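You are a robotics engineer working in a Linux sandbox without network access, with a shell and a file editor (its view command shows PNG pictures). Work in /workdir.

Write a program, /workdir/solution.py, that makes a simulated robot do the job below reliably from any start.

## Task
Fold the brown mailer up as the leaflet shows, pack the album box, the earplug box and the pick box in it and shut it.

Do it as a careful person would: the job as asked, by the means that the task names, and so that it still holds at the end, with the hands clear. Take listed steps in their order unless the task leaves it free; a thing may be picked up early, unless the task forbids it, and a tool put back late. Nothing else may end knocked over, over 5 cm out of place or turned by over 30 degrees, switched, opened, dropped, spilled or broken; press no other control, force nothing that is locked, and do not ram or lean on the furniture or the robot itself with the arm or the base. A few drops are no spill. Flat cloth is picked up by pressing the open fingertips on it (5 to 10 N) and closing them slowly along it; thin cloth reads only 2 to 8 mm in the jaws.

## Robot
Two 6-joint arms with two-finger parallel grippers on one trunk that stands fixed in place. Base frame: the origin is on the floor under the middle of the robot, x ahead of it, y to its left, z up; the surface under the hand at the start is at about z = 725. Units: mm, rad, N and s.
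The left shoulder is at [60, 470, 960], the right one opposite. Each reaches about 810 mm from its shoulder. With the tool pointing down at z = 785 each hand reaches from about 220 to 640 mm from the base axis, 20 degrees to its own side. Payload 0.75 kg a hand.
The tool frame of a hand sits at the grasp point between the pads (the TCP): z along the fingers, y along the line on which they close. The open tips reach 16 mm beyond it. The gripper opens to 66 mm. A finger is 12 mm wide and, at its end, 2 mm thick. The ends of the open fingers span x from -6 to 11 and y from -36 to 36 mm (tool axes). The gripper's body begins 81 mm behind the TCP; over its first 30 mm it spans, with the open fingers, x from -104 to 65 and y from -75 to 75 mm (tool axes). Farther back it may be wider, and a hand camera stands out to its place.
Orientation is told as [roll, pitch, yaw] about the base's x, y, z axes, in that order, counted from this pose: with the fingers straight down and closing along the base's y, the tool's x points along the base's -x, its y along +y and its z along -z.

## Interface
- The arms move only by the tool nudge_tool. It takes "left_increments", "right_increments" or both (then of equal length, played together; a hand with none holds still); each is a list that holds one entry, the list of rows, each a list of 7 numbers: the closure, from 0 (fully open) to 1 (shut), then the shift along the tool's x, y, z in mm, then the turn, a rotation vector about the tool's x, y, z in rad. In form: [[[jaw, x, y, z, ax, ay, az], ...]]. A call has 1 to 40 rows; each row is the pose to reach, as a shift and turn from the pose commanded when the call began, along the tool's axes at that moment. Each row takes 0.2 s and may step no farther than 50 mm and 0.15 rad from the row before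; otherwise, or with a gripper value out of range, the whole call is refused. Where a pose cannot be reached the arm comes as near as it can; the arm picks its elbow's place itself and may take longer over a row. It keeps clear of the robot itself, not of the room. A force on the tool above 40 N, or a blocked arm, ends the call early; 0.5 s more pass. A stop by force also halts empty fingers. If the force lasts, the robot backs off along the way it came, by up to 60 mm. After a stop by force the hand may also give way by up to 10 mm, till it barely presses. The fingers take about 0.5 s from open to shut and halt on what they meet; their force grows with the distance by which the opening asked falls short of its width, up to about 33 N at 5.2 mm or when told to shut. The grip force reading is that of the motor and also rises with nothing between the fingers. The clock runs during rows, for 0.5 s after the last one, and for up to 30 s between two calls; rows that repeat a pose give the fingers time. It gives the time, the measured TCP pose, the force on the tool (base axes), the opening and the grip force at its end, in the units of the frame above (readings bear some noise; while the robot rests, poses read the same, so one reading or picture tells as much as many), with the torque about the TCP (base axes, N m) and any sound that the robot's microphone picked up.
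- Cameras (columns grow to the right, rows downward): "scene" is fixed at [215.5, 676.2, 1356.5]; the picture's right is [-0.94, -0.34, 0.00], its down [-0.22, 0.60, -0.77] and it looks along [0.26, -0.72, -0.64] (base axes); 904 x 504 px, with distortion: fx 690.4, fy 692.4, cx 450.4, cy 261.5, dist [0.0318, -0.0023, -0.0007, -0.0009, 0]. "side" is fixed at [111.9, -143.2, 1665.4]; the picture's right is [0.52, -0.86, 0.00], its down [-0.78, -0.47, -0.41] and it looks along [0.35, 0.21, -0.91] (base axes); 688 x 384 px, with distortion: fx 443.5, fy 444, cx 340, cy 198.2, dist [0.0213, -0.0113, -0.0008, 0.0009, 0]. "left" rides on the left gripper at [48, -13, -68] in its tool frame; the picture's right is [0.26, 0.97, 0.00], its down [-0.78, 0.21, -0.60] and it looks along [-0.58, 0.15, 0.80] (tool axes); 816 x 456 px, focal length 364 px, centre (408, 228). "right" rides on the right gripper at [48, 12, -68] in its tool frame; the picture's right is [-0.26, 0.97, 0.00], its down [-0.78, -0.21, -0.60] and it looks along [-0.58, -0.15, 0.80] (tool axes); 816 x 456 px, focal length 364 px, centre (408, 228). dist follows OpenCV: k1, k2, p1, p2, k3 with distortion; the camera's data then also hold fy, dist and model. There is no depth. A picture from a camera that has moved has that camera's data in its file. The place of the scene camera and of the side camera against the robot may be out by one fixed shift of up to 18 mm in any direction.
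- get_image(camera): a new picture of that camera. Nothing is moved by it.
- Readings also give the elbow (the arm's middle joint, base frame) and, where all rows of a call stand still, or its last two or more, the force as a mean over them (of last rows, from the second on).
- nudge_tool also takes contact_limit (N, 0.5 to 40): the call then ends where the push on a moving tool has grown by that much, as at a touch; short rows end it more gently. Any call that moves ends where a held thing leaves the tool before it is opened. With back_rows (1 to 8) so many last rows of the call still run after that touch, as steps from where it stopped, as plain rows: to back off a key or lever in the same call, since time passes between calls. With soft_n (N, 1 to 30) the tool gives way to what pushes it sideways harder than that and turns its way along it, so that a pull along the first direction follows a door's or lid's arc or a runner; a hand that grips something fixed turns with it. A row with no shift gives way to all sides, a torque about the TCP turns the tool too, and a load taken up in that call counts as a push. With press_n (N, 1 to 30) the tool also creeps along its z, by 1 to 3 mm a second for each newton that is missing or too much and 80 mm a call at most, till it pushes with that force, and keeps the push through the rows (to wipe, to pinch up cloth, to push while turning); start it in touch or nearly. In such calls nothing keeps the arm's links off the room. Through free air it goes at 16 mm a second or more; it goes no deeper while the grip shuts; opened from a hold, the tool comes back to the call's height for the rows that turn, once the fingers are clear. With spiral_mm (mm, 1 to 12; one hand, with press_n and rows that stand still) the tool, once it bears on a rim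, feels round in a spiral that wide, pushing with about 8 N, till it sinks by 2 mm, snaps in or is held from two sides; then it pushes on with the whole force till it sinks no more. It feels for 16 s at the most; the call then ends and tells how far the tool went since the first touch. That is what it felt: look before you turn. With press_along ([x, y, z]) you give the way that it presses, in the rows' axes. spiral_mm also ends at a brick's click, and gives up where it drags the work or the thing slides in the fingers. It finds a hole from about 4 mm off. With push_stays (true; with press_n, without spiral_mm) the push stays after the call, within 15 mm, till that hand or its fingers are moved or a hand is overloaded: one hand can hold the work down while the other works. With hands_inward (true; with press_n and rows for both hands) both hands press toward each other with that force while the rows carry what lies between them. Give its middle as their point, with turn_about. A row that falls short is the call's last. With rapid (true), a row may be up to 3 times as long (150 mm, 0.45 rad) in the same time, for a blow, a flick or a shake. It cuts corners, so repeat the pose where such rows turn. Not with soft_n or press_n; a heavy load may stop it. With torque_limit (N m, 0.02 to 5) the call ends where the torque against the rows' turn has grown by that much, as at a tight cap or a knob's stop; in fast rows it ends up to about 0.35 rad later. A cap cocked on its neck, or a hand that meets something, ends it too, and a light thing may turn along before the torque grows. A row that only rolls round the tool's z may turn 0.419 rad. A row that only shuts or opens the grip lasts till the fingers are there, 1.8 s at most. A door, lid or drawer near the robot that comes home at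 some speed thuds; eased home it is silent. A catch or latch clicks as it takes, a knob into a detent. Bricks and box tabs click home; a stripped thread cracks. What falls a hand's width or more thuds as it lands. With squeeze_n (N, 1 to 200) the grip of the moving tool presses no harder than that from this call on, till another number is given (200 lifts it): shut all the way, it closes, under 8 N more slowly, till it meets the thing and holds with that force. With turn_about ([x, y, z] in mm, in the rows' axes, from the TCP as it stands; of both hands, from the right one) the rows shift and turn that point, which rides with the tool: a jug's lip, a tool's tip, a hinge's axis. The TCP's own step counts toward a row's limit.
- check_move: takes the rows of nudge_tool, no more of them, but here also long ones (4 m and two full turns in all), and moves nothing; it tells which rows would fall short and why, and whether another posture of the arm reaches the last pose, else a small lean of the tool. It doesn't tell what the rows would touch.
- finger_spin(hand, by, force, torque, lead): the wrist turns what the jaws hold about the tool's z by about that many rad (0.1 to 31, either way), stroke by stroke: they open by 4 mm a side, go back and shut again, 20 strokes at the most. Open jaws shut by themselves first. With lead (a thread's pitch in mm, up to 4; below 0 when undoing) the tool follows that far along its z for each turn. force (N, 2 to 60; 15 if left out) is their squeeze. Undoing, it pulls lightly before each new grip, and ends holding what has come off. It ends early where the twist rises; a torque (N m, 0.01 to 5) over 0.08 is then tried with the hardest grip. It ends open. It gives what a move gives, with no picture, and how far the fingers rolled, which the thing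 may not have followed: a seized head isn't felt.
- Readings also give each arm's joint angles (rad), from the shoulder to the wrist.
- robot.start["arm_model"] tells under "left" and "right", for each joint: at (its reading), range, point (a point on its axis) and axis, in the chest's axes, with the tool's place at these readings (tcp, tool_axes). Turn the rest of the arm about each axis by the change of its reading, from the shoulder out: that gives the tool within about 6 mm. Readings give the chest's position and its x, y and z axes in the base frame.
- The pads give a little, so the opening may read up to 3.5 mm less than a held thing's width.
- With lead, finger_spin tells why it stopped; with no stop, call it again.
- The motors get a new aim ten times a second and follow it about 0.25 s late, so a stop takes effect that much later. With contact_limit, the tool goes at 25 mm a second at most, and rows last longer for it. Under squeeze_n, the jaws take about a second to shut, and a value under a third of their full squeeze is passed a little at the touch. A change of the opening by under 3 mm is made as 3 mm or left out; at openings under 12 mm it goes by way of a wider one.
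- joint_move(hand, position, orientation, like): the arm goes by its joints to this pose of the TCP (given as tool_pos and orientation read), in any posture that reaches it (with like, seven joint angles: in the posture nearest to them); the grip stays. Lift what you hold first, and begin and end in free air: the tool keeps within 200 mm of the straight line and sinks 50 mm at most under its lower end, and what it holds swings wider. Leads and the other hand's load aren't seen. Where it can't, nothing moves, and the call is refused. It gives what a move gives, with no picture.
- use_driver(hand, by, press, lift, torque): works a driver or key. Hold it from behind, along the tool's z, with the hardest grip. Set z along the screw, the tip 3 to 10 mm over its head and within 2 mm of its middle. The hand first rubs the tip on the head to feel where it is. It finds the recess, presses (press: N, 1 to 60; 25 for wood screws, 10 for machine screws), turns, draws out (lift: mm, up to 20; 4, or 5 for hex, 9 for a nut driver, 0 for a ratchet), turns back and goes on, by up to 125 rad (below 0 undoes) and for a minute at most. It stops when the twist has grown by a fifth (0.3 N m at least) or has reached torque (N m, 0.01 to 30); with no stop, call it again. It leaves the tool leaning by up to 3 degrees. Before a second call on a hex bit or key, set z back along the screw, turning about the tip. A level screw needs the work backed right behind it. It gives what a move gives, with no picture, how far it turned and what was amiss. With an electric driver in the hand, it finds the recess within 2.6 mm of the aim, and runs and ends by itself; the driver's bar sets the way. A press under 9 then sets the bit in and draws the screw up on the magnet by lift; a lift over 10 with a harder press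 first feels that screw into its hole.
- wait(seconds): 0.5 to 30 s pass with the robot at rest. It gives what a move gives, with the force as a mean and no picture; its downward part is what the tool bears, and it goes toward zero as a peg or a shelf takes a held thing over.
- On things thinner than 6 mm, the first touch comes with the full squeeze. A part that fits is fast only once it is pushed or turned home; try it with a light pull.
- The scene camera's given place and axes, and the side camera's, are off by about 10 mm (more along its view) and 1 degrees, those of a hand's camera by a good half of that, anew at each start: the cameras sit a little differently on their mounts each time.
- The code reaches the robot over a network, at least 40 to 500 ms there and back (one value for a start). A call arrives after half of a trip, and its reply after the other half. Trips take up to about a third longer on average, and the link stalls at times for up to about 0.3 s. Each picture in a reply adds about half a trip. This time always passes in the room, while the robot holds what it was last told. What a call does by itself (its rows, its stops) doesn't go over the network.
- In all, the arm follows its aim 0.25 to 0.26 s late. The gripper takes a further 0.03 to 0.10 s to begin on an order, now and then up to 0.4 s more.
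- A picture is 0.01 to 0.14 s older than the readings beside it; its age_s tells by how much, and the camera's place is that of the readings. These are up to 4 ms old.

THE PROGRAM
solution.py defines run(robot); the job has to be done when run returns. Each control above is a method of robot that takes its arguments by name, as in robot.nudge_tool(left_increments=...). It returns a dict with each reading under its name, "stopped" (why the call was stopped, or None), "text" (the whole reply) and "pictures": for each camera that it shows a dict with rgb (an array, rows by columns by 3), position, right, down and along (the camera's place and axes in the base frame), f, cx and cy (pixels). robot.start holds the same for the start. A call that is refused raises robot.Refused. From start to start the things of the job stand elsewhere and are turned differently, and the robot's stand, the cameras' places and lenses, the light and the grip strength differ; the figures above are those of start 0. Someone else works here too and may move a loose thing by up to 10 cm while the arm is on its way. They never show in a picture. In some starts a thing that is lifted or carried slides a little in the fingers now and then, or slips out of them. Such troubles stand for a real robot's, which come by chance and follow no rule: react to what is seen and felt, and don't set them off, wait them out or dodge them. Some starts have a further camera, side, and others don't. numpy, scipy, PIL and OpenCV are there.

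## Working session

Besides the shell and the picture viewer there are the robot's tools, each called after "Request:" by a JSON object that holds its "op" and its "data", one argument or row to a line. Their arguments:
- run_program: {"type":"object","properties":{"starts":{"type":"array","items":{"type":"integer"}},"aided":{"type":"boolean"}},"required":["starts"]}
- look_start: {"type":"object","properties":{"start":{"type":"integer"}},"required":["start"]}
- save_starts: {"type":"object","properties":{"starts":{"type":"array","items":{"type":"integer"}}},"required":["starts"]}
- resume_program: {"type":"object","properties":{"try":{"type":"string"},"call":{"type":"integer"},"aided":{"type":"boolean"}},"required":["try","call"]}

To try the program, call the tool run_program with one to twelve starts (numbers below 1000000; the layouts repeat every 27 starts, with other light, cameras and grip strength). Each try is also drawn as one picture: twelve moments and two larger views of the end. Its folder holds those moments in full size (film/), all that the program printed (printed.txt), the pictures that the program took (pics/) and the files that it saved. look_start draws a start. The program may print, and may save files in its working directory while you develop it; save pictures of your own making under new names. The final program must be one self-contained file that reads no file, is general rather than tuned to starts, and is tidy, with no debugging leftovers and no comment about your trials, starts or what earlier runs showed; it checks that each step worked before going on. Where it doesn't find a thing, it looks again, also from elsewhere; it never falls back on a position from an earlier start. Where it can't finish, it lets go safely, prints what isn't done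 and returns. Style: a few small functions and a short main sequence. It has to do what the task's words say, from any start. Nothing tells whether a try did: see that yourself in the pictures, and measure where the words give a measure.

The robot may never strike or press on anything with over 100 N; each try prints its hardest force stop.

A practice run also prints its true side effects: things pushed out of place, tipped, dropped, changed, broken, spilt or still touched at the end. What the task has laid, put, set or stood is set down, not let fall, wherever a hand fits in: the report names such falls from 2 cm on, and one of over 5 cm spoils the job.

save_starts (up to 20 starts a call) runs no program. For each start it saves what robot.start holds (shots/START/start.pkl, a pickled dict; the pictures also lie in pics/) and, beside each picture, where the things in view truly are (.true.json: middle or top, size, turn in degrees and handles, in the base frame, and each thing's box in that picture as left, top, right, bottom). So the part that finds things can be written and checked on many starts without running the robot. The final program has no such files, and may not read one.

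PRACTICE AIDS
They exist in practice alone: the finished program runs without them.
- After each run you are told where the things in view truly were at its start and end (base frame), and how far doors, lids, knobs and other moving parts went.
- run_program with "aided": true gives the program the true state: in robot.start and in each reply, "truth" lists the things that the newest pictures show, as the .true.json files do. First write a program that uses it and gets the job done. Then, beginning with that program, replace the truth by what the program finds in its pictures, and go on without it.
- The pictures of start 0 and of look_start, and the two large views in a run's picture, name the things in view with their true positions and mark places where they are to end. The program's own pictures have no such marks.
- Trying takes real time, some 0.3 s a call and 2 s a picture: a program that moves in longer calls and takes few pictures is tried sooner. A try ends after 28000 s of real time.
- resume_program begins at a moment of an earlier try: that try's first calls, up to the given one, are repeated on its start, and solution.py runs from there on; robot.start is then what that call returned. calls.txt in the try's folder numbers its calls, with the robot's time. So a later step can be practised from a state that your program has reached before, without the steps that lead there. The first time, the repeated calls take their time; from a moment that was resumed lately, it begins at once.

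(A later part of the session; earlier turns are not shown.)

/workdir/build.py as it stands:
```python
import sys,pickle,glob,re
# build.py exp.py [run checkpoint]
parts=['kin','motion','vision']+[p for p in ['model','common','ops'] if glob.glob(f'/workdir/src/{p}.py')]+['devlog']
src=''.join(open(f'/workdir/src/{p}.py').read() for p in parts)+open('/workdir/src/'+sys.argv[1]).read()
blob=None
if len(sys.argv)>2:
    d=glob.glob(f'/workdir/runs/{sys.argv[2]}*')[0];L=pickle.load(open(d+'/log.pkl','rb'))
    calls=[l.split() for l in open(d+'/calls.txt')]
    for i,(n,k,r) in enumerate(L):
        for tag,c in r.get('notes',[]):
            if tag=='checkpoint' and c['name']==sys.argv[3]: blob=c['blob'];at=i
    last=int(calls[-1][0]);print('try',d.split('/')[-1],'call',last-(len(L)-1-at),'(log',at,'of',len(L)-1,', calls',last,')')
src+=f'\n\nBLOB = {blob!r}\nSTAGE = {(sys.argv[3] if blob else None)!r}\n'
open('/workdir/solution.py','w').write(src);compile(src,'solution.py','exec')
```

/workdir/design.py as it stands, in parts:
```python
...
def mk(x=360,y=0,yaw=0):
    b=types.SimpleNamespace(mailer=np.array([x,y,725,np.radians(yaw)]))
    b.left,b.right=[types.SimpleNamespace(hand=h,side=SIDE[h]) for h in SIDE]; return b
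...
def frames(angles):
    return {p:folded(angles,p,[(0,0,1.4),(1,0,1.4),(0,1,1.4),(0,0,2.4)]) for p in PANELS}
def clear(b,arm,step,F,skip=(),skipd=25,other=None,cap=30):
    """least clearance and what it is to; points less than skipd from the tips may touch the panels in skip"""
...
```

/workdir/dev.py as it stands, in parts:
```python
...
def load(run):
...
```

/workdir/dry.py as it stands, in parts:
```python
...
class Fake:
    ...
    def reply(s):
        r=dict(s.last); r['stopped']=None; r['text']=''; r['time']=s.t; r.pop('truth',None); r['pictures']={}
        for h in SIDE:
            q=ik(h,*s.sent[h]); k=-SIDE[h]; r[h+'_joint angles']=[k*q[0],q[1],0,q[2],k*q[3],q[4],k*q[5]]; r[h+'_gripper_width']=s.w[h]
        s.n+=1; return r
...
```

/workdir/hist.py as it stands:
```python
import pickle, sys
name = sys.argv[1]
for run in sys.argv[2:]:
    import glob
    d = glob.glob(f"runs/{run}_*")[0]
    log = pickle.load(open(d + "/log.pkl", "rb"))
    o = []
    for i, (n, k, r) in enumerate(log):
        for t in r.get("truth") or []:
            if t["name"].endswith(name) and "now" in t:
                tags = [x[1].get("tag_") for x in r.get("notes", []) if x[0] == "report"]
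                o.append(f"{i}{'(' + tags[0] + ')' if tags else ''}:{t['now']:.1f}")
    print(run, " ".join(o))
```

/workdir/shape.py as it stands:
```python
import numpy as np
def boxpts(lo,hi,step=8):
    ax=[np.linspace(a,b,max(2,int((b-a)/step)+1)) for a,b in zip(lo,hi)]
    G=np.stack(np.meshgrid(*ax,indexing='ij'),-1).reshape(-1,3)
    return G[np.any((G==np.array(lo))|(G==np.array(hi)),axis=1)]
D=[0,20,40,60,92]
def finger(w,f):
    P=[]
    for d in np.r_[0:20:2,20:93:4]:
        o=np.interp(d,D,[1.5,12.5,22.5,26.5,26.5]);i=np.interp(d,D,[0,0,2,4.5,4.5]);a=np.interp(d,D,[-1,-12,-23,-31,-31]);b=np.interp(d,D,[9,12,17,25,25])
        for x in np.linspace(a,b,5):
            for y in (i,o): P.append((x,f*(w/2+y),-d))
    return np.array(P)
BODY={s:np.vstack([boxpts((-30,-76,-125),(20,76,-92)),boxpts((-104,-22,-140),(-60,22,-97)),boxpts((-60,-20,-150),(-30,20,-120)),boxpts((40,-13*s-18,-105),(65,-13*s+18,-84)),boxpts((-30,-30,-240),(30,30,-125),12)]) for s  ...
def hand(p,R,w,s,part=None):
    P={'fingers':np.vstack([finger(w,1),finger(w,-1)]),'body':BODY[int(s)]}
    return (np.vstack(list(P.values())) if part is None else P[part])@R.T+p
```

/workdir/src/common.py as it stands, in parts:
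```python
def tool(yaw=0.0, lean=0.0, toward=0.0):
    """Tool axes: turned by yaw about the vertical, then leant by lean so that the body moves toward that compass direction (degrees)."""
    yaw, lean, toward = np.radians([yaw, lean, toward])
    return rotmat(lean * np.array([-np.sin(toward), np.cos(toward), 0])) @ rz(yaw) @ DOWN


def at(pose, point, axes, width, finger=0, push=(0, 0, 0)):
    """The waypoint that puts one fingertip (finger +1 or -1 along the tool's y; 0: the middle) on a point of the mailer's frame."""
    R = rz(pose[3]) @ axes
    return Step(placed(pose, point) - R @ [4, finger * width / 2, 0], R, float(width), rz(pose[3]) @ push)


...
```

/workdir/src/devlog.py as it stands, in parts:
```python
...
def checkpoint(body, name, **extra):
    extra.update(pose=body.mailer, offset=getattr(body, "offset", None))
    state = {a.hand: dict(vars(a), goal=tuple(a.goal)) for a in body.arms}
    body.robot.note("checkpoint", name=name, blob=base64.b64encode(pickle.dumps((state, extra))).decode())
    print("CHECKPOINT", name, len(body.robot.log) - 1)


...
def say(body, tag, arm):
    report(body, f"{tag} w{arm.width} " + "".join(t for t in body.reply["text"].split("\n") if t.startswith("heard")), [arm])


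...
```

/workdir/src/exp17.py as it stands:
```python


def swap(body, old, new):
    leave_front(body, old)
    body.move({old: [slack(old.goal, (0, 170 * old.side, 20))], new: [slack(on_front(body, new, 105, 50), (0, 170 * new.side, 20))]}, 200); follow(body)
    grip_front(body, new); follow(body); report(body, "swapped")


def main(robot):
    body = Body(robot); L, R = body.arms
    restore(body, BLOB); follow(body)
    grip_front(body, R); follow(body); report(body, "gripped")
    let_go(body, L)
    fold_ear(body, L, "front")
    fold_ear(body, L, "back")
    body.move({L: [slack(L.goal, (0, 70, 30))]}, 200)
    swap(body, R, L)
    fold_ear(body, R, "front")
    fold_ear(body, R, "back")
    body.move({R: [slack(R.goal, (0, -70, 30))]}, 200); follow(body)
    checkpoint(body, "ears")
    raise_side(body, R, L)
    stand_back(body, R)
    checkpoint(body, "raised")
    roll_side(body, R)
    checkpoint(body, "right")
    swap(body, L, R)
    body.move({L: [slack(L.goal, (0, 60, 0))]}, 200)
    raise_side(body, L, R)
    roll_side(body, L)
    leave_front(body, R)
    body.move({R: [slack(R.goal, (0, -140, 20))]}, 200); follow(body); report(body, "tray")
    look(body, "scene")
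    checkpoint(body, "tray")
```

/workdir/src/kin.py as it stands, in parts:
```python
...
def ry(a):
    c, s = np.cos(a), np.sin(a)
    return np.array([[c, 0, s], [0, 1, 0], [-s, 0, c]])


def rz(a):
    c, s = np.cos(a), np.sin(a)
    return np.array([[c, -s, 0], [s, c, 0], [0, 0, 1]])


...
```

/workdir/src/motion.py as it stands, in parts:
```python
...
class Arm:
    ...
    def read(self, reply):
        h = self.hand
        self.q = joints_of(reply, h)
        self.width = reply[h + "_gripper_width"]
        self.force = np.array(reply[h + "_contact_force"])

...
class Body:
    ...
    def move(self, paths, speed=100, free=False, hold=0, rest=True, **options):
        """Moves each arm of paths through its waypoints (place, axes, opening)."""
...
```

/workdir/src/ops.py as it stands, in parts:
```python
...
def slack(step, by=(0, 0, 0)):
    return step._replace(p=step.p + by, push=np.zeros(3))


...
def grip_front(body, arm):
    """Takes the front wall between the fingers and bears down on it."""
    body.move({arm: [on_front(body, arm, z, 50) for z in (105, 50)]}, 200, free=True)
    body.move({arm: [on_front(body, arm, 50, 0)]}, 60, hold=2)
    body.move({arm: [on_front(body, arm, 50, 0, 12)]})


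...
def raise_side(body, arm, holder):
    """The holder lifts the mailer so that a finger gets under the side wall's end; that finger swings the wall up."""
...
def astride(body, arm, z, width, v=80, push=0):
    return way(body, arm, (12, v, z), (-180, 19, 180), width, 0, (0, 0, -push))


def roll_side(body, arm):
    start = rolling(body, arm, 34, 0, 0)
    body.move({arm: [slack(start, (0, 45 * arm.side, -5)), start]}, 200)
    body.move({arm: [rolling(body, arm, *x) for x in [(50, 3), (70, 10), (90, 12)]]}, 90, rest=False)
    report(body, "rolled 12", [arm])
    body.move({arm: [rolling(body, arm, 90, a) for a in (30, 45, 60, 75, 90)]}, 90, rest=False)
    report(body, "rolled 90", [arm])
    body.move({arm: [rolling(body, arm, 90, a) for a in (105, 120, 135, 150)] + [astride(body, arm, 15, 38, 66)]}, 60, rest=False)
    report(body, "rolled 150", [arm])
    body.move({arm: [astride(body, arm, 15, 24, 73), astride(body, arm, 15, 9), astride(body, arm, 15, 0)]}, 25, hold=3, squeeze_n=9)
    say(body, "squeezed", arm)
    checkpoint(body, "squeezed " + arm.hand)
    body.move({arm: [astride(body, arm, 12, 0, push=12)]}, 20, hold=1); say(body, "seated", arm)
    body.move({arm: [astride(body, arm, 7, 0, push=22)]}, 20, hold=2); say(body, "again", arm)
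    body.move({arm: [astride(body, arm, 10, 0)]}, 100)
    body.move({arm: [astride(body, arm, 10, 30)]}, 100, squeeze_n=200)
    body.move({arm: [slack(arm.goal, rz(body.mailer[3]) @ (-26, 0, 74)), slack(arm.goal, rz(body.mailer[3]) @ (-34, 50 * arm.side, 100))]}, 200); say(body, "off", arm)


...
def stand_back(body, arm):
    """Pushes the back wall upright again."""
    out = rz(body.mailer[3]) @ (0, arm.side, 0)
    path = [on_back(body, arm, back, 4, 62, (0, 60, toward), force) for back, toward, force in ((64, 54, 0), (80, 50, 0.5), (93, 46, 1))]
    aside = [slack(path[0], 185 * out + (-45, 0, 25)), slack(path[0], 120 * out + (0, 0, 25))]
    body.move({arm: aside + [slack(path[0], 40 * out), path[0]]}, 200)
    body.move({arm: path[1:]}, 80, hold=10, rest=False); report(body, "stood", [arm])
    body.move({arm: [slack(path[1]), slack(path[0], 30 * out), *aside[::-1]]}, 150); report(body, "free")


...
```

Request:
{"op": "resume_program", "data": {
  "try": "034_start21",
  "call": 167,
  "aided": true
}}

```text
start 21: the program ran to its end; ended at 712 s after 70 calls; force stops 0; side effects: none; picture: runs/035_start21/film.png
truly, at the start (base frame, mm): brown mailer middle [347.0, 9.0, 726.0], turned -91.0 degrees; album box middle [275.0, 307.0, 733.0], turned 87.0 degrees; brown mailer inside top [351.0, 9.0, 728.0], turned -91.0 degrees; earplug box middle [574.0, -264.0, 733.0], turned 62.0 degrees; pick box middle [545.0, 206.0, 733.0], turned 86.0 degrees; brown mailer right outer wall middle [345.0, -110.0, 726.0], turned to -0.0 degrees (shut 90.0, open 0.0); brown mailer right wall top middle [344.0, -149.0, 726.0], turned to -0.0 degrees (shut 90.0, open 0.0); brown mailer right front ear middle [262.0, -90.0, 726.0],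 turned to -0.0 degrees (shut 90.0, open 0.0); brown mailer right back ear middle [428.0, -94.0, 726.0], turned to 0.0 degrees (shut 90.0, open 0.0); brown mailer right inner wall middle [343.0, -187.0, 726.0], turned to -0.0 degrees (shut 90.0, open 0.0); brown mailer front wall middle [263.0, 11.0, 726.0], turned to 0.0 degrees (shut 90.0, open 0.0); brown mailer back wall middle [432.0, 7.0, 726.0], turned to -0.0 degrees (shut 90.0, open 0.0); brown mailer right lid wing middle [511.0, -93.0, 726.0], turned to 0.0 degrees (shut 90.0, open 0.0); brown mailer left inner wall middle [352.0, 205.0, 726.0], turned to -0.0 degrees (shut 90.0, open 0.0); brown mailer lid middle [515.0, 5.0, 726.0], turned to -0.0 degrees (shut 90.0, open 0.0); brown mailer left wall top middle [351.0, 167.0, 726.0], turned to -0.0 degrees (shut 90.0, open 0.0)
truly, at the end (base frame, mm): brown mailer middle [381.0, -6.0, 726.0], turned -87.0 degrees; album box middle [275.0, 307.0, 733.0], turned 87.0 degrees; brown mailer inside top [385.0, -6.0, 728.0], turned -87.0 degrees; earplug box middle [574.0, -264.0, 733.0], turned 62.0 degrees; pick box middle [545.0, 206.0, 733.0], turned 86.0 degrees; brown mailer left wall top middle [373.0, 120.0, 785.0], turned to 53.3 degrees (shut 90.0, open 0.0); brown mailer left inner wall middle [375.0, 86.0, 798.0], turned to 60.1 degrees (shut 90.0, open 0.0); brown mailer left outer wall middle [375.0, 99.0, 754.0], turned to 51.1 degrees (shut 90.0, open 0.0); brown mailer left front ear middle [349.0, 73.0, 760.0], turned to 86.4 degrees (shut 90.0, open 0.0); brown mailer left lid wing middle [458.0, 96.0, 839.0], turned to -0.3 degrees (shut 90.0, open 0.0); brown mailer left back ear middle [416.0, 80.0, 765.0], turned to 78.0 degrees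 (shut 90.0, open 0.0); brown mailer right wall top middle [388.0, -133.0, 785.0], turned to 53.8 degrees (shut 90.0, open 0.0); brown mailer right inner wall middle [386.0, -99.0, 797.0], turned to 60.5 degrees (shut 90.0, open 0.0); brown mailer front wall middle [332.0, -9.0, 762.0], turned to 90.2 degrees (shut 90.0, open 0.0); brown mailer right outer wall middle [387.0, -112.0, 754.0], turned to 51.0 degrees (shut 90.0, open 0.0); brown mailer right front ear middle [358.0, -89.0, 760.0], turned to 86.2 degrees (shut 90.0, open 0.0)
truly, parts that move: brown mailer right outer wall turns from 90 (shut) to 0 (open) degrees: -0 at the start, -0 to 90.3 on the way, 51 at the end; brown mailer right wall top turns from 90 (shut) to 0 (open) degrees: -0 at the start, -0 to 98.1 on the way, 53.8 at the end; brown mailer right front ear turns from 90 (shut) to 0 (open) degrees: -0 at the start, -76.8 to 152.7 on the way, 86.2 at the end; brown mailer right back ear turns from 90 (shut) to 0 (open) degrees: 0 at the start, -66.3 to 137.8 on the way, 87.1 at the end; brown mailer right inner wall turns from 90 (shut) to 0 (open) degrees: -0 at the start, -0.1 to 103.9 on the way, 60.5 at the end; brown mailer front wall turns from 90 (shut) to 0 (open) degrees: 0 at the start, 0 to 162.5 on the way, 90.2 at the end; brown mailer back wall turns from 90 (shut) to 0 (open) degrees: -0 at the start, -0 to 159.2 on the way, 69.3 at the end; brown mailer right lid wing turns from 90 (shut) to 0 (open) degrees: 0 at the start, -0.9 to 17.6 on the way, 17.6 at the end
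4) e(-1,3,2) | M376,2,0 back=78 front=90 Lbe=78 Lfe=86 Rbe=-31 Rfe=153
20 free: | M376,2,0 back=78 front=90 Lbe=78 Lfe=86 Rbe=-31 Rfe=86
22 back ear: r(34,-54,30) e(2,-0,-0) | M375,2,0 back=72 front=90 Lbe=78 Lfe=86 lid=5 Rbe=138 Rfe=86
23 free: | M375,2,0 back=72 front=90 Lbe=78 Lfe=86 Rbe=77 Rfe=86
CHECKPOINT ears 24
30 side: | M374,-1,-1 back=73 front=91 Lbe=78 Lfe=86 Ltop=4 lid=5 Rfe=86 Rout=42
32 stood: r(45,-63,85) e(-0,-1,2) | M374,-1,-1 t2 back=93 front=93 Lbe=78 Lfe=86 lid=6 Rbe=87 Rfe=87 Rout=36
33 free: | M374,-2,-1 back=93 front=91 Lbe=78 Lfe=86 Ltop=4 lid=6 Rfe=86
CHECKPOINT raised 33
35 rolled 12: r(-34,-79,113) e(-6,4,-0) | M377,3,1 back=67 front=90 Lbe=78 Lfe=86 Rin=8 Rwing=18 Rout=90 Rtop=10
36 rolled 90: r(5,-67,64) e(-2,0,-3) | M377,3,1 back=67 front=90 Lbe=78 Lfe=86 Rin=12 Rwing=18 Rout=90 Rtop=82
37 rolled 150: r(12,-65,16) e(0,1,1) | M377,3,1 back=67 front=90 Lbe=78 Lfe=86 Rin=57 Rwing=18 Rtop=98
38 squeezed w26.7 : r(8,-72,17) e(-4,8,2) | M376,0,-1 back=67 front=90 Lbe=78 Lfe=86 Rin=69 Rwing=18 Rtop=94
CHECKPOINT squeezed right 38
39 seated w26.9 : r(8,-73,12) e(-4,7,0) | M375,0,-1 back=67 front=90 Lbe=78 Lfe=86 Rin=71 Rwing=18 Rtop=93
40 again w26.0 : r(7,-73,5) e(-5,7,-2) | M375,-1,-1 back=68 front=90 Lbe=78 Lfe=86 Rin=81 Rwing=18 Rtop=86
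43 off w29.2 : r(-22,-130,109) e(0,-0,-1) | M376,0,0 t1 back=68 front=91 Lbe=78 Lfe=86 Rin=104 Rwing=18 Rtop=71
CHECKPOINT right 43
49 swapped: | M372,2,0 t1 back=69 front=90 Lbe=78 Lfe=86 lid=4 Rbe=87 Rin=74 Rwing=18 Rout=84 Rtop=56
56 side: | M372,2,-1 back=69 front=90 Lfe=86 Lout=41 Ltop=4 Rbe=87 Rin=74 Rout=84 Rtop=56
58 rolled 12: l(-31,82,113) e(-3,-1,-0) | M372,2,-1 front=90 Lin=8 Lout=90 Ltop=11 Rbe=87 Rin=74 Rout=84 Rtop=56
59 rolled 90: l(6,67,64) e(-2,-0,-3) | M372,2,-1 front=90 Lin=12 Ltop=81 Rbe=87 Rin=74 Rout=84 Rtop=56
60 rolled 150: l(15,69,16) e(3,3,1) | M372,3,-1 back=69 front=90 Lin=57 Ltop=98 Rin=74 Rout=84 Rtop=56
61 squeezed w25.7 : l(12,75,18) e(-0,-5,3) | M371,3,0 back=69 front=90 Lin=69 Ltop=94 Rin=74 Rout=84 Rtop=56
CHECKPOINT squeezed left 61
62 seated w26.3 : l(13,74,15) e(1,-6,3) | M371,3,0 back=69 front=90 Lin=70 Ltop=94 Rin=74 Rout=84 Rtop=56
63 again w25.6 : l(10,77,3) e(-2,-3,-4) | M371,4,0 back=69 front=90 Lin=82 Ltop=85 Rin=74 Rout=84 Rtop=56
66 off w29.5 : l(-24,129,111) e(-2,-1,1) | M372,4,-1 front=90 Lin=103 Ltop=71 Rbe=87 Rin=74 Rout=84 Rtop=56
69 tray: | M381,-6,3 front=90 Lbe=78 Lfe=86 Lin=60 Lout=51 Ltop=53 Rfe=86 Rin=60 Rout=51 Rtop=54
CHECKPOINT tray 70
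```

```bash
cd /workdir && for r in 028 031 032; do echo == $r; grep -A16 "^def roll_side" runs/${r}_start21/solution.py | grep -v report | cut -c1-200 | tail -11; grep -A1 "^def astride" runs/${r}_start21/solution.py | tail -1; grep -E "squeezed|seated|again|off " runs/${r}_start21/printed.txt | cut -c1-170; done; python3 hist.py "right lid wing" 035 | cut -c1-600;  python3 hist.py "back wall" 035 | cut -c1-700
```

```text
== 028
    body.move({arm: [rolling(body, arm, *x) for x in [(50, 3), (70, 10), (90, 12), (90, 30), (90, 45), (90, 60), (90, 75), (90, 90)]]}, 90, rest=False)
    body.move({arm: [rolling(body, arm, 90, a) for a in (105, 120, 135, 150)] + [astride(body, arm, 12, 38, 66)]}, 60, rest=False)
    body.move({arm: [astride(body, arm, 12, 24, 73), astride(body, arm, 12, 9), astride(body, arm, 12, 0)]}, 25, hold=3)
    say(body, "squeezed", arm)
    body.move({arm: [astride(body, arm, 12, 0)]}, hold=3, squeeze_n=4)
    body.move({arm: [astride(body, arm, 5, 0, push=10)]}, 20); say(body, "seated", arm)
    body.move({arm: [astride(body, arm, 5, 0, push=14)]}, 20, hold=2, squeeze_n=200); say(body, "again", arm)
    body.move({arm: [astride(body, arm, 8, 30)]}, 100)
    body.move({arm: [slack(arm.goal, rz(body.mailer[3]) @ (-20, 0, 74)), slack(arm.goal, rz(body.mailer[3]) @ (-26, 50 * arm.side, 100))]}, 200); say(body, "off", arm)


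    return way(body, arm, (0, v, z), leaning(0, 16), width, 0, (0, 0, -push))
29 squeezed w8.5 : r(1,-80,11) e(1,-0,-1) | M364,0,-2 front=91 Lbe=89 Lfe=89 Lin=94 Lout=90 Ltop=86 Rbe=90 Rfe=90 Rin=109 Rout=90 Rtop=71
31 seated w8.5 : r(2,-80,10) e(2,-0,5) | M364,0,-2 front=90 Lbe=89 Lfe=89 Lin=94 Lout=90 Ltop=86 Rbe=90 Rfe=90 Rin=103 Rout=90 Rtop=77
32 again w8.5 heard: click: r(2,-80,7) e(2,-0,2) | M364,0,-2 front=90 Lbe=89 Lfe=89 Lin=94 Lout=90 Ltop=86 Rbe=90 Rfe=90 Rin=100 Rout=90 Rtop=80
34 off w28.9 : r(-25,-130,107) e(1,-0,-1) | M364,0,-3 front=90 Lbe=89 Lfe=89 Lin=94 Lout=90 Ltop=86 Rfe=89 Rin=100 Rout=90 Rtop=80
== 031
    body.move({arm: [rolling(body, arm, *x) for x in [(50, 3), (70, 10), (90, 12), (90, 30), (90, 45), (90, 60), (90, 75), (90, 90)]]}, 90, rest=False)
    body.move({arm: [rolling(body, arm, 90, a) for a in (105, 120, 135, 150)] + [astride(body, arm, 12, 38, 66)]}, 60, rest=False)
    body.move({arm: [astride(body, arm, 12, 24, 73), astride(body, arm, 12, 9), astride(body, arm, 12, 0)]}, 25, hold=3)
    say(body, "squeezed", arm)
    body.move({arm: [astride(body, arm, 12, 0)]}, hold=3, squeeze_n=4)
    body.move({arm: [astride(body, arm, 5, 0, push=10)]}, 20); say(body, "seated", arm)
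    body.move({arm: [astride(body, arm, 5, 0, push=14)]}, 20, hold=2, squeeze_n=200); say(body, "again", arm)
    body.move({arm: [astride(body, arm, 8, 30)]}, 100)
    body.move({arm: [slack(arm.goal, rz(body.mailer[3]) @ (-20, 0, 74)), slack(arm.goal, rz(body.mailer[3]) @ (-26, 50 * arm.side, 100))]}, 200); say(body, "off", arm)


    return way(body, arm, (0, v, z), leaning(0, 16), width, 0, (0, 0, -push))
29 squeezed w8.1 : r(2,-80,12) e(2,0,-0) | M365,0,-3 back=73 front=91 Lbe=80 Lfe=86 Rbe=90 Rfe=90 Rin=110 Rout=90 Rtop=70
31 seated w9.2 : r(1,-80,4) e(1,0,-1) | M364,0,-3 back=73 front=91 Lbe=80 Lfe=86 Rbe=89 Rfe=90 Rin=102 Rout=90 Rtop=78
32 again w8.2 : r(1,-80,4) e(1,0,-1) | M364,0,-3 back=73 front=91 Lbe=80 Lfe=86 Rbe=90 Rfe=90 Rin=102 Rout=90 Rtop=78
34 off w29.0 : r(-26,-129,107) e(0,1,-1) | M364,-1,-3 back=73 front=91 Lbe=80 Lfe=86 Rbe=89 Rfe=89 Rin=101 Rout=90 Rtop=78
51 squeezed w8.7 : l(4,83,12) e(4,3,-0) | M363,0,-4 front=90 Lbe=90 Lfe=90 Lin=110 Lout=90 Ltop=70 Rbe=89 Rfe=89 Rin=102 Rout=90 Rtop=77
53 seated w8.7 : l(4,84,5) e(4,4,-0) | M362,1,-4 front=90 Lbe=90 Lfe=90 Lin=105 Lout=90 Ltop=75 Rbe=89 Rfe=89 Rin=102 Rout=90 Rtop=77
54 again w8.3 : l(4,84,3) e(4,4,-2) | M362,1,-4 front=90 Lbe=90 Lfe=90 Lin=104 Lout=90 Ltop=76 Rbe=89 Rfe=89 Rin=102 Rout=90 Rtop=77
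56 off w29.4 : l(-26,126,109) e(-0,-4,1) | M362,1,-4 front=90 Lfe=89 Lin=103 Lout=90 Ltop=76 Rbe=89 Rfe=89 Rin=102 Rout=90 Rtop=77
== 032
    body.move({arm: [rolling(body, arm, 90, a) for a in (105, 120, 135, 150)] + [astride(body, arm, 12, 38, 66)]}, 60, rest=False)
    body.move({arm: [astride(body, arm, 12, 24, 73), astride(body, arm, 12, 9), astride(body, arm, 12, 0)]}, 25, hold=3)
    say(body, "squeezed", arm)
    body.move({arm: [astride(body, arm, 12, 0)]}, hold=3, squeeze_n=4)
    body.move({arm: [astride(body, arm, 5, 0, push=10)]}, 20); say(body, "seated", arm)
    body.move({arm: [astride(body, arm, 5, 0, push=14)]}, 20, hold=2, squeeze_n=200); say(body, "again", arm)
    body.move({arm: [astride(body, arm, 8, 30)]}, 100)
    body.move({arm: [slack(arm.goal, rz(body.mailer[3]) @ (-20, 0, 74)), slack(arm.goal, rz(body.mailer[3]) @ (-26, 50 * arm.side, 100))]}, 200); say(body, "off", arm)


def push_lid(body, arm, start, top):
    return way(body, arm, (0, v, z), leaning(0, 16), width, 0, (0, 0, -push))
37 squeezed w8.3 : r(4,-82,12) e(4,-2,0) | M366,2,-2 back=78 front=91 Lbe=84 Lfe=87 Rin=112 Rtop=68
39 seated w8.3 : r(3,-83,11) e(3,-3,6) | M365,1,-3 back=78 front=91 Lbe=84 Lfe=87 Rin=111 Rtop=69
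40 again w8.3 : r(3,-83,9) e(3,-3,5) | M365,1,-2 back=78 front=91 Lbe=84 Lfe=87 Rin=110 Rtop=71
42 off w29.0 : r(-26,-130,107) e(0,0,-1) | M365,1,-3 back=78 front=90 Lbe=83 Lfe=87 Rbe=78 Rfe=87 Rin=65 Rout=51 Rtop=44
59 squeezed w8.3 : l(3,80,11) e(3,0,-1) | M365,-7,-3 back=77 front=91 Lin=112 Ltop=68 Rbe=84 Rfe=87 Rin=65 Rout=49
61 seated w8.3 : l(2,80,11) e(2,0,6) | M364,-7,-3 back=77 front=91 Lin=112 Ltop=68 Rbe=84 Rfe=87 Rin=65 Rout=49
62 again w8.3 : l(2,81,9) e(2,1,4) | M364,-7,-3 back=77 front=91 Lin=111 Ltop=69 Rbe=84 Rfe=87 Rin=65 Rout=49
64 off w28.9 : l(-26,126,110) e(0,-4,2) | M364,-6,-3 back=77 front=91 Lfe=87 Lin=66 Lout=51 Ltop=41 Rbe=84 Rfe=87 Rin=65 Rout=49
035 0:-0.9 1:-0.9 2:-0.9 3(gripped):-0.9 5:-0.9 6(front ear):-0.9 11:-0.9 13:-0.9 14:-0.9 19(front ear):-0.9 20(free):-0.9 21:-0.9 22(back ear):-0.9 23(free):-0.9 28:-0.8 29:-0.8 31:-0.8 32(stood):-0.8 34:-0.8 35(rolled 12):17.6 36(rolled 90):17.6 37(rolled 150):17.6 38(squeezed w26.7 ):17.6 39(seated w26.9 ):17.6 40(again w26.0 ):17.6 41:17.6 42:17.6 43(off w29.2 ):17.6 44:17.6 45:17.6 46:17.6 47:17.6 48:17.6 49(swapped):17.6 50:17.6
035 1:86.4 2:86.4 3(gripped):86.4 4:86.4 5:86.3 6(front ear):86.2 7(free):86.2 8:85.2 9(back ear):77.3 10(free):77.3 11:77.3 12:77.5 15:77.5 16:77.6 17(swapped):77.6 18:77.7 19(front ear):77.7 20(free):77.7 21:80.1 22(back ear):71.5 23(free):71.5 24:71.5 25:72.4 26:72.4 27:73.0 28:73.0 29:73.0 30(side):73.0 31:73.0 32(stood):92.9 33(free):92.6 34:92.6 35(rolled 12):66.7 36(rolled 90):66.8 37(rolled 150):67.2 38(squeezed w26.7 ):67.3 39(seated w26.9 ):67.3 40(again w26.0 ):67.6 41:68.0 42:68.0 43(off w29.2 ):68.0 44:68.1 47:68.4 48:69.2 49(swapped):69.2 50:69.2 51:69.2 52:69.3 53:69.3 54:69.3 56(side):69.3 57:69.3 60(rolled 150):69.3 61(squeezed w25.7 ):69.3 62(seated w26.3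 ):69.3 63(again w2
```

View /workdir/runs/035_start21/film.png

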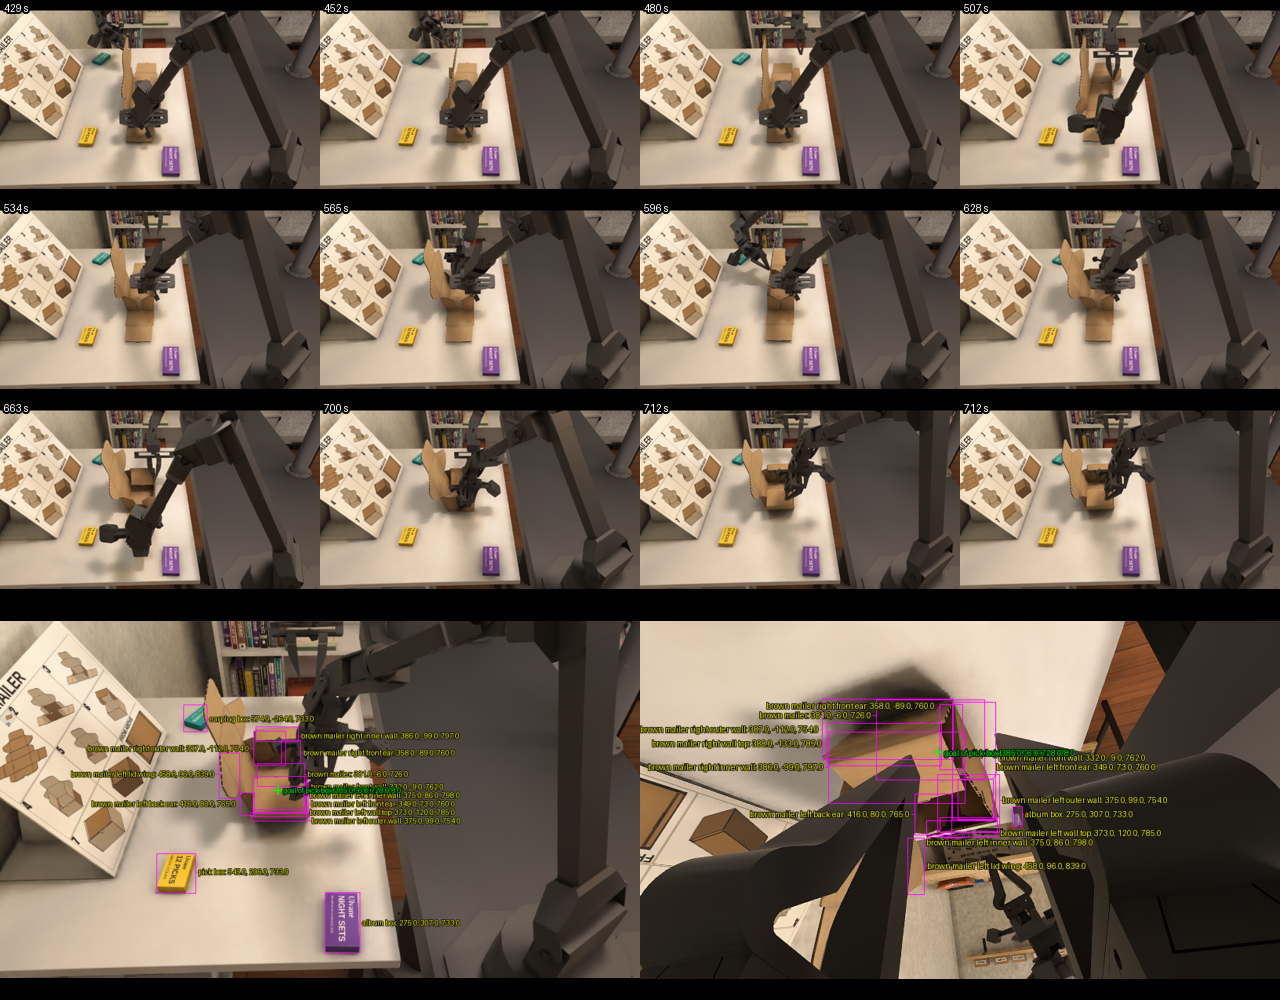

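```bash
cd /workdir && python3 - <<'EOF'
s=open('src/ops.py').read()
a=s.index("    body.move({arm: [astride(body, arm, 15, 24, 73)"); b=s.index("    body.move({arm: [slack(arm.goal, rz(body.mailer[3]) @ (-26, 0, 74))")
s=s[:a]+'''    body.move({arm: [astride(body, arm, 16, 24, 73), astride(body, arm, 18, 9), astride(body, arm, 18, 0)]}, 25, hold=3)
    say(body, "squeezed", arm)
    checkpoint(body, "squeezed " + arm.hand)
    for squeeze in (10, 13, 16):
        body.move({arm: [astride(body, arm, 18, 13)]}, 200)
        say(body, "loose", arm)
        body.move({arm: [astride(body, arm, 18, 0)]}, 200, hold=3, squeeze_n=squeeze)
        say(body, "tight", arm)
        body.move({arm: [astride(body, arm, 16, 0, push=10), astride(body, arm, 8, 0, push=10 + squeeze)]}, 20, hold=3); say(body, "seated", arm)
        if "click" in body.reply["text"]:
            break
    body.move({arm: [astride(body, arm, 10, 30)]}, 100)
'''+s[b:]
s=s.replace('''@ (-34, 50 * arm.side, 100))]}, 200); say''','''@ (-34, 50 * arm.side, 100))]}, 200, squeeze_n=200); say''')
s=s.replace("(80, 50, 0.5), (93, 46, 1))]","(78, 50, 0.5), (86.5, 46, 1))]")
open('src/ops.py','w').write(s)
s=open('src/exp17.py').read()
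a=s.index("    grip_front(body, R)"); b=s.index("    raise_side(body, R, L)")
open('src/exp17.py','w').write(s[:a]+s[b:])
EOF
python3 build.py exp17.py 035 ears && python3 dry.py
```

```text
try 035_start21 call 191 (log 24 of 70 , calls 237 )

time 175 calls 57
!! right j1 7:4 8:5
!! hands 12:28 13:25 14:29 25:13 54:18
```

Request:
{"op": "resume_program", "data": {
  "try": "035_start21",
  "call": 191,
  "aided": true
}}

```text
start 21: the program ran to its end; ended at 713 s after 46 calls; force stops 0; side effects: none; picture: runs/036_start21/film.png
truly, at the start (base frame, mm): brown mailer middle [347.0, 9.0, 726.0], turned -91.0 degrees; album box middle [275.0, 307.0, 733.0], turned 87.0 degrees; brown mailer inside top [351.0, 9.0, 728.0], turned -91.0 degrees; earplug box middle [574.0, -264.0, 733.0], turned 62.0 degrees; pick box middle [545.0, 206.0, 733.0], turned 86.0 degrees; brown mailer right outer wall middle [345.0, -110.0, 726.0], turned to -0.0 degrees (shut 90.0, open 0.0); brown mailer right wall top middle [344.0, -149.0, 726.0], turned to -0.0 degrees (shut 90.0, open 0.0); brown mailer right front ear middle [262.0, -90.0, 726.0], turned to -0.0 degrees (shut 90.0, open 0.0); brown mailer right back ear middle [428.0, -94.0, 726.0], turned to 0.0 degrees (shut 90.0, open 0.0); brown mailer right inner wall middle [343.0, -187.0, 726.0], turned to -0.0 degrees (shut 90.0, open 0.0); brown mailer front wall middle [263.0, 11.0, 726.0], turned to 0.0 degrees (shut 90.0, open 0.0); brown mailer back wall middle [432.0, 7.0, 726.0], turned to -0.0 degrees (shut 90.0, open 0.0); brown mailer right lid wing middle [511.0, -93.0, 726.0], turned to 0.0 degrees (shut 90.0, open 0.0); brown mailer left inner wall middle [352.0, 205.0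, 726.0], turned to -0.0 degrees (shut 90.0, open 0.0); brown mailer lid middle [515.0, 5.0, 726.0], turned to -0.0 degrees (shut 90.0, open 0.0); brown mailer left wall top middle [351.0, 167.0, 726.0], turned to -0.0 degrees (shut 90.0, open 0.0)
truly, at the end (base frame, mm): brown mailer middle [373.0, 1.0, 726.0], turned -90.0 degrees; album box middle [275.0, 307.0, 733.0], turned 87.0 degrees; earplug box middle [574.0, -264.0, 733.0], turned 62.0 degrees; pick box middle [545.0, 206.0, 733.0], turned 86.0 degrees; brown mailer left wall top middle [373.0, 81.0, 798.0], turned to 85.1 degrees (shut 90.0, open 0.0); brown mailer left lid wing middle [419.0, 99.0, 844.0], turned to -0.3 degrees (shut 90.0, open 0.0); brown mailer left front ear middle [346.0, 81.0, 760.0], turned to 89.4 degrees (shut 90.0, open 0.0); brown mailer left outer wall middle [373.0, 84.0, 762.0], turned to 89.6 degrees (shut 90.0, open 0.0); brown mailer left inner wall middle [373.0, 77.0, 763.0], turned to 94.3 degrees (shut 90.0, open 0.0); brown mailer left back ear middle [401.0, 81.0, 761.0], turned to 89.4 degrees (shut 90.0, open 0.0); brown mailer lid middle [419.0, 1.0, 845.0], turned to 5.1 degrees (shut 90.0, open 0.0); brown mailer right lid wing middle [420.0, -97.0, 844.0], turned to -0.8 degrees (shut 90.0, open 0.0); brown mailer front wall middle [324.0, 1.0, 762.0], turned to 90.5 degrees (shut 90.0, open 0.0); brown mailer right wall top middle [373.0, -79.0, 798.0], turned to 80.0 degrees (shut 90.0, open 0.0); brown mailer tuck flap middle [413.0, 1.0, 924.0], turned to 0.6 degrees (shut 90.0, open 0.0); brown mailer back wall middle [423.0, 1.0, 762.0], turned to 89.3 degrees (shut 90.0, open 0.0)
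truly, parts that move: brown mailer right outer wall turns from 90 (shut) to 0 (open) degrees: -0 at the start, -0 to 90.3 on the way, 89.7 at the end; brown mailer right wall top turns from 90 (shut) to 0 (open) degrees: -0 at the start, -0 to 91.6 on the way, 80 at the end; brown mailer right front ear turns from 90 (shut) to 0 (open) degrees: -0 at the start, -64.3 to 152.7 on the way, 89.4 at the end; brown mailer right back ear turns from 90 (shut) to 0 (open) degrees: 0 at the start, -43.3 to 137.8 on the way, 89.4 at the end; brown mailer right inner wall turns from 90 (shut) to 0 (open) degrees: -0 at the start, -0.1 to 110.1 on the way, 99.3 at the end; brown mailer front wall turns from 90 (shut) to 0 (open) degrees: 0 at the start, 0 to 96 on the way, 90.5 at the end; brown mailer back wall turns from 90 (shut) to 0 (open) degrees: -0 at the start, -0 to 89.3 on the way, 89.3 at the end; brown mailer right lid wing turns from 90 (shut) to 0 (open) degrees: 0 at the start, -0.9 to 0 on the way, -0.8 at the end
6 side: | M374,-1,-1 back=73 front=91 Lbe=78 Lfe=86 Ltop=4 lid=5 Rfe=86 Rout=42
8 stood: r(53,-61,84) e(-1,1,1) | M374,-1,-1 t1 back=88 front=92 Lbe=78 Lfe=86 lid=5 Rbe=80 Rfe=86 Rout=30
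9 free: | M374,-2,-1 back=88 front=91 Lbe=78 Lfe=86 Ltop=4 lid=5 Rfe=86
CHECKPOINT raised 9
11 rolled 12: r(-31,-82,112) e(-3,2,-1) | M377,2,2 back=83 front=91 Lbe=78 Lfe=86 Rin=8 Rout=90 Rtop=9
12 rolled 90: r(5,-67,64) e(-2,-1,-3) | M378,1,2 back=83 front=91 Lbe=78 Lfe=86 lid=5 Rin=11 Rtop=82
13 rolled 150: r(13,-67,15) e(1,-1,-0) | M378,1,1 back=83 front=91 Lbe=78 Lfe=86 Rin=64 Rtop=92
14 squeezed w8.5 : r(13,-81,16) e(1,-1,-2) | M377,1,1 back=83 front=91 Lbe=78 Lfe=86 Rin=110 Rtop=70
CHECKPOINT squeezed right 14
15 loose w11.4 : r(12,-80,17) e(0,0,-1) | M377,0,1 back=83 front=91 Lbe=78 Lfe=86 Rin=110 Rtop=69
16 tight w8.5 : r(12,-81,17) e(0,-1,-1) | M377,0,1 back=83 front=91 Lbe=78 Lfe=86 Rin=110 Rtop=70
17 seated w9.0 heard: click: r(11,-80,5) e(-1,-0,-3) | M377,0,0 back=88 front=91 Lbe=78 Lfe=86 Rin=100 Rtop=81
19 off w30.6 : r(-22,-129,109) e(0,1,-1) | M377,0,0 back=89 front=91 Lbe=78 Lfe=86 Rin=99 Rtop=80
CHECKPOINT right 19
25 swapped: | M374,2,1 t1 back=89 front=90 Lbe=78 Lfe=86 lid=5 Rin=99 Rtop=80
32 side: | M373,2,0 back=88 front=91 Ltop=4 lid=5 Rin=99 Rtop=80
34 rolled 12: l(-32,82,112) e(-4,-2,-1) | M373,2,0 front=91 Lin=8 Lout=90 Ltop=12 Rin=99 Rtop=80
35 rolled 90: l(5,66,64) e(-3,-0,-4) | M374,2,0 front=91 Lin=12 Ltop=82 Rin=99 Rtop=80
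36 rolled 150: l(14,69,15) e(2,3,0) | M374,2,0 back=89 front=91 Lin=57 Ltop=98 Rin=99 Rtop=80
37 squeezed w8.5 : l(16,82,18) e(4,2,-0) | M374,2,0 front=91 Lin=110 Ltop=70 Rin=99 Rtop=80
CHECKPOINT squeezed left 37
38 loose w11.4 : l(14,82,18) e(2,2,-0) | M374,2,0 front=91 Lin=103 Ltop=76 Rin=99 Rtop=80
39 tight w8.5 : l(14,82,18) e(2,2,0) | M375,2,0 front=91 Lin=102 Ltop=78 Rin=99 Rtop=80
40 seated w9.0 heard: click: l(13,83,3) e(1,3,-5) | M375,2,0 front=90 Lin=95 Ltop=86 Rin=99 Rtop=80
42 off w30.7 : l(-22,128,110) e(-0,-2,0) | M375,3,0 front=90 Lin=94 Ltop=85 Rin=99 Rtop=80
45 tray: | M373,1,0 front=90 Lin=94 Ltop=85 lid=5 Rtop=80
CHECKPOINT tray 46
```

View /workdir/runs/036_start21/film.png

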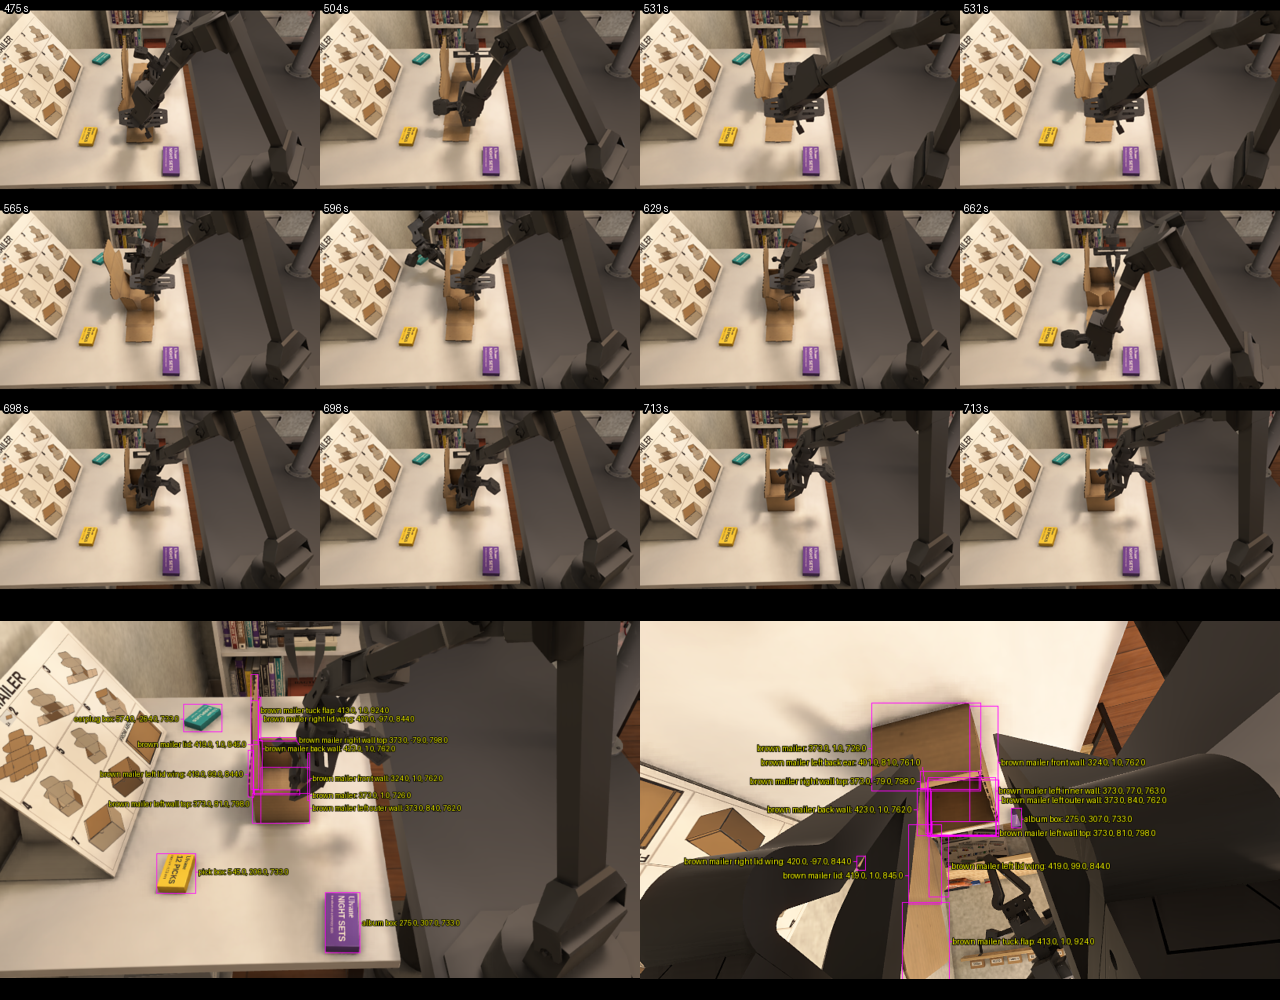

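```bash
cd /workdir && ls pics | head -50; python3 - <<'EOF'
import json
t=json.load(open('shots/21/pics/000_scene.true.json')) if False else None
import glob
f=glob.glob('shots/21/**/*.true.json',recursive=True); print(f)
t=json.load(open(f[0]))
for x in (t if isinstance(t,list) else t.get('things',t)):
    if 'box' in x['name'] or 'inside' in x['name'] or x['name']=='brown mailer' or 'goal' in x['name']: print(x)
EOF
```

```text
a.png
m_scene0.png
m_scene1.png
m_side0.png
m_side1.png
['shots/21/pics/000_side.true.json', 'shots/21/pics/000_scene.true.json', 'shots/21/pics/000_right.true.json', 'shots/21/pics/000_left.true.json']
{'name': 'brown mailer', 'centre': [347.0, 9.0, 726.0], 'size': [166.0, 98.0, 3.0], 'yaw': -91.0, 'tilt': 0, 'foot_top_z': [725.0, 728.0], 'box': [332, 208, 425, 281]}
{'name': 'album box', 'centre': [275.0, 307.0, 733.0], 'size': [95.0, 50.0, 16.0], 'yaw': 87.0, 'tilt': 0, 'foot_top_z': [725.0, 741.0], 'box': [203, 207, 256, 248]}
{'name': 'brown mailer inside', 'top': [351.0, 9.0, 728.0], 'size': [122.0, 71.0], 'yaw': -91.0}
{'name': 'earplug box', 'centre': [574.0, -264.0, 733.0], 'size': [80.0, 48.0, 16.0], 'yaw': 62.0, 'tilt': 0, 'foot_top_z': [725.0, 741.0], 'box': [521, 167, 559, 206]}
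{'name': 'pick box', 'centre': [545.0, 206.0, 733.0], 'size': [70.0, 45.0, 16.0], 'yaw': 86.0, 'tilt': 0, 'foot_top_z': [725.0, 741.0], 'box': [304, 117, 341, 147]}
```

```bash
cd /workdir && cat > d1.py <<'EOF'
from design import *
b=mk(370); L,R=b.left,b.right
A={'front':90,'back':89,'lid':5}
for s in (1,-1): A.update({('front ear',s):89,('back ear',s):89,('outer',s):90,('top',s):85,('inner',s):95})
F=frames(A)
for lvl,w in ((0,48),(1,45)):
  for lean in (15,20,25,30):
    print(lvl,lean,[(round(c),k) for c,k in [clear(b,L,at(b.mailer,(3,0,2.8+16*lvl+5+d),tool(0,lean,180),ww),F,('base',)) for d,ww in ((0,w),(0,w+10),(30,w),(60,w))]])
for tilt in (10,15,19,23):
 for lean in (0,20,35):
  for yaw in (-90,90):
   o=[]
   for u in (0,5,10,15):
    Rr=ry(np.radians(-tilt))@tool(yaw,lean,90); z=2.8+32+5+25*np.sin(np.radians(tilt))
    c,k=clear(b,L,at(b.mailer,(u,0,z),Rr,58),F); o.append(f'{u}:{c:.0f}{k}')
   print(tilt,lean,yaw,*o)
EOF
python3 d1.py
```

```text
0 15 [(-14, 'lid'), (-14, 'lid'), (-8, 'tuck'), (-9, 'tuck')]
0 20 [(-11, 'lid'), (-11, 'lid'), (-9, 'tuck'), (-9, 'tuck')]
0 25 [(-10, 'lid'), (-10, 'lid'), (-9, 'tuck'), (-9, 'tuck')]
0 30 [(-7, 'front'), (-7, 'front'), (-7, 'tuck'), (-9, 'tuck')]
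1 15 [(-9, 'lid'), (-9, 'lid'), (-9, 'tuck'), (-9, 'tuck')]
1 20 [(-7, 'lid'), (-7, 'lid'), (-9, 'tuck'), (-9, 'tuck')]
1 25 [(-9, 'tuck'), (-9, 'tuck'), (-9, 'tuck'), (-7, 'tuck')]
1 30 [(-2, 'front'), (-2, 'front'), (-9, 'tuck'), (-5, 'tuck')]
10 0 -90 0:-13lid 5:-13lid 10:-8lid 15:-7lid
10 0 90 0:-13lid 5:-13lid 10:-8lid 15:-7lid
10 20 -90 0:-14lid 5:-14lid 10:-9lid 15:-9lid
10 20 90 0:-14lid 5:-14lid 10:-9lid 15:-9lid
10 35 -90 0:-13lid 5:-13lid 10:-9lid 15:-9lid
10 35 90 0:-13lid 5:-13lid 10:-9lid 15:-9lid
15 0 -90 0:-6tuck 5:-14lid 10:-13lid 15:-11lid
15 0 90 0:-6tuck 5:-14lid 10:-13lid 15:-11lid
15 20 -90 0:-7lid 5:-13lid 10:-13lid 15:-11lid
15 20 90 0:-7lid 5:-13lid 10:-13lid 15:-11lid
15 35 -90 0:-7lid 5:-12lid 10:-14lid 15:-11lid
15 35 90 0:-8front 5:-12lid 10:-14lid 15:-11lid
19 0 -90 0:-6front 5:-4front 10:-14lid 15:-13lid
19 0 90 0:-6front 5:-4front 10:-14lid 15:-13lid
19 20 -90 0:-6front 5:-6lid 10:-13lid 15:-13lid
19 20 90 0:-7front 5:-6lid 10:-13lid 15:-13lid
19 35 -90 0:-7front 5:-7lid 10:-13lid 15:-14lid
19 35 90 0:-8front 5:-8front 10:-13lid 15:-14lid
23 0 -90 0:-6front 5:-4front 10:-3front 15:-13lid
23 0 90 0:-6front 5:-4front 10:-3front 15:-13lid
23 20 -90 0:-7front 5:-6front 10:-8lid 15:-13lid
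23 20 90 0:-7front 5:-6front 10:-9lid 15:-13lid
23 35 -90 0:-8front 5:-7front 10:-10lid 15:-13lid
23 35 90 0:-9front 5:-8front 10:-10lid 15:-14lid
```

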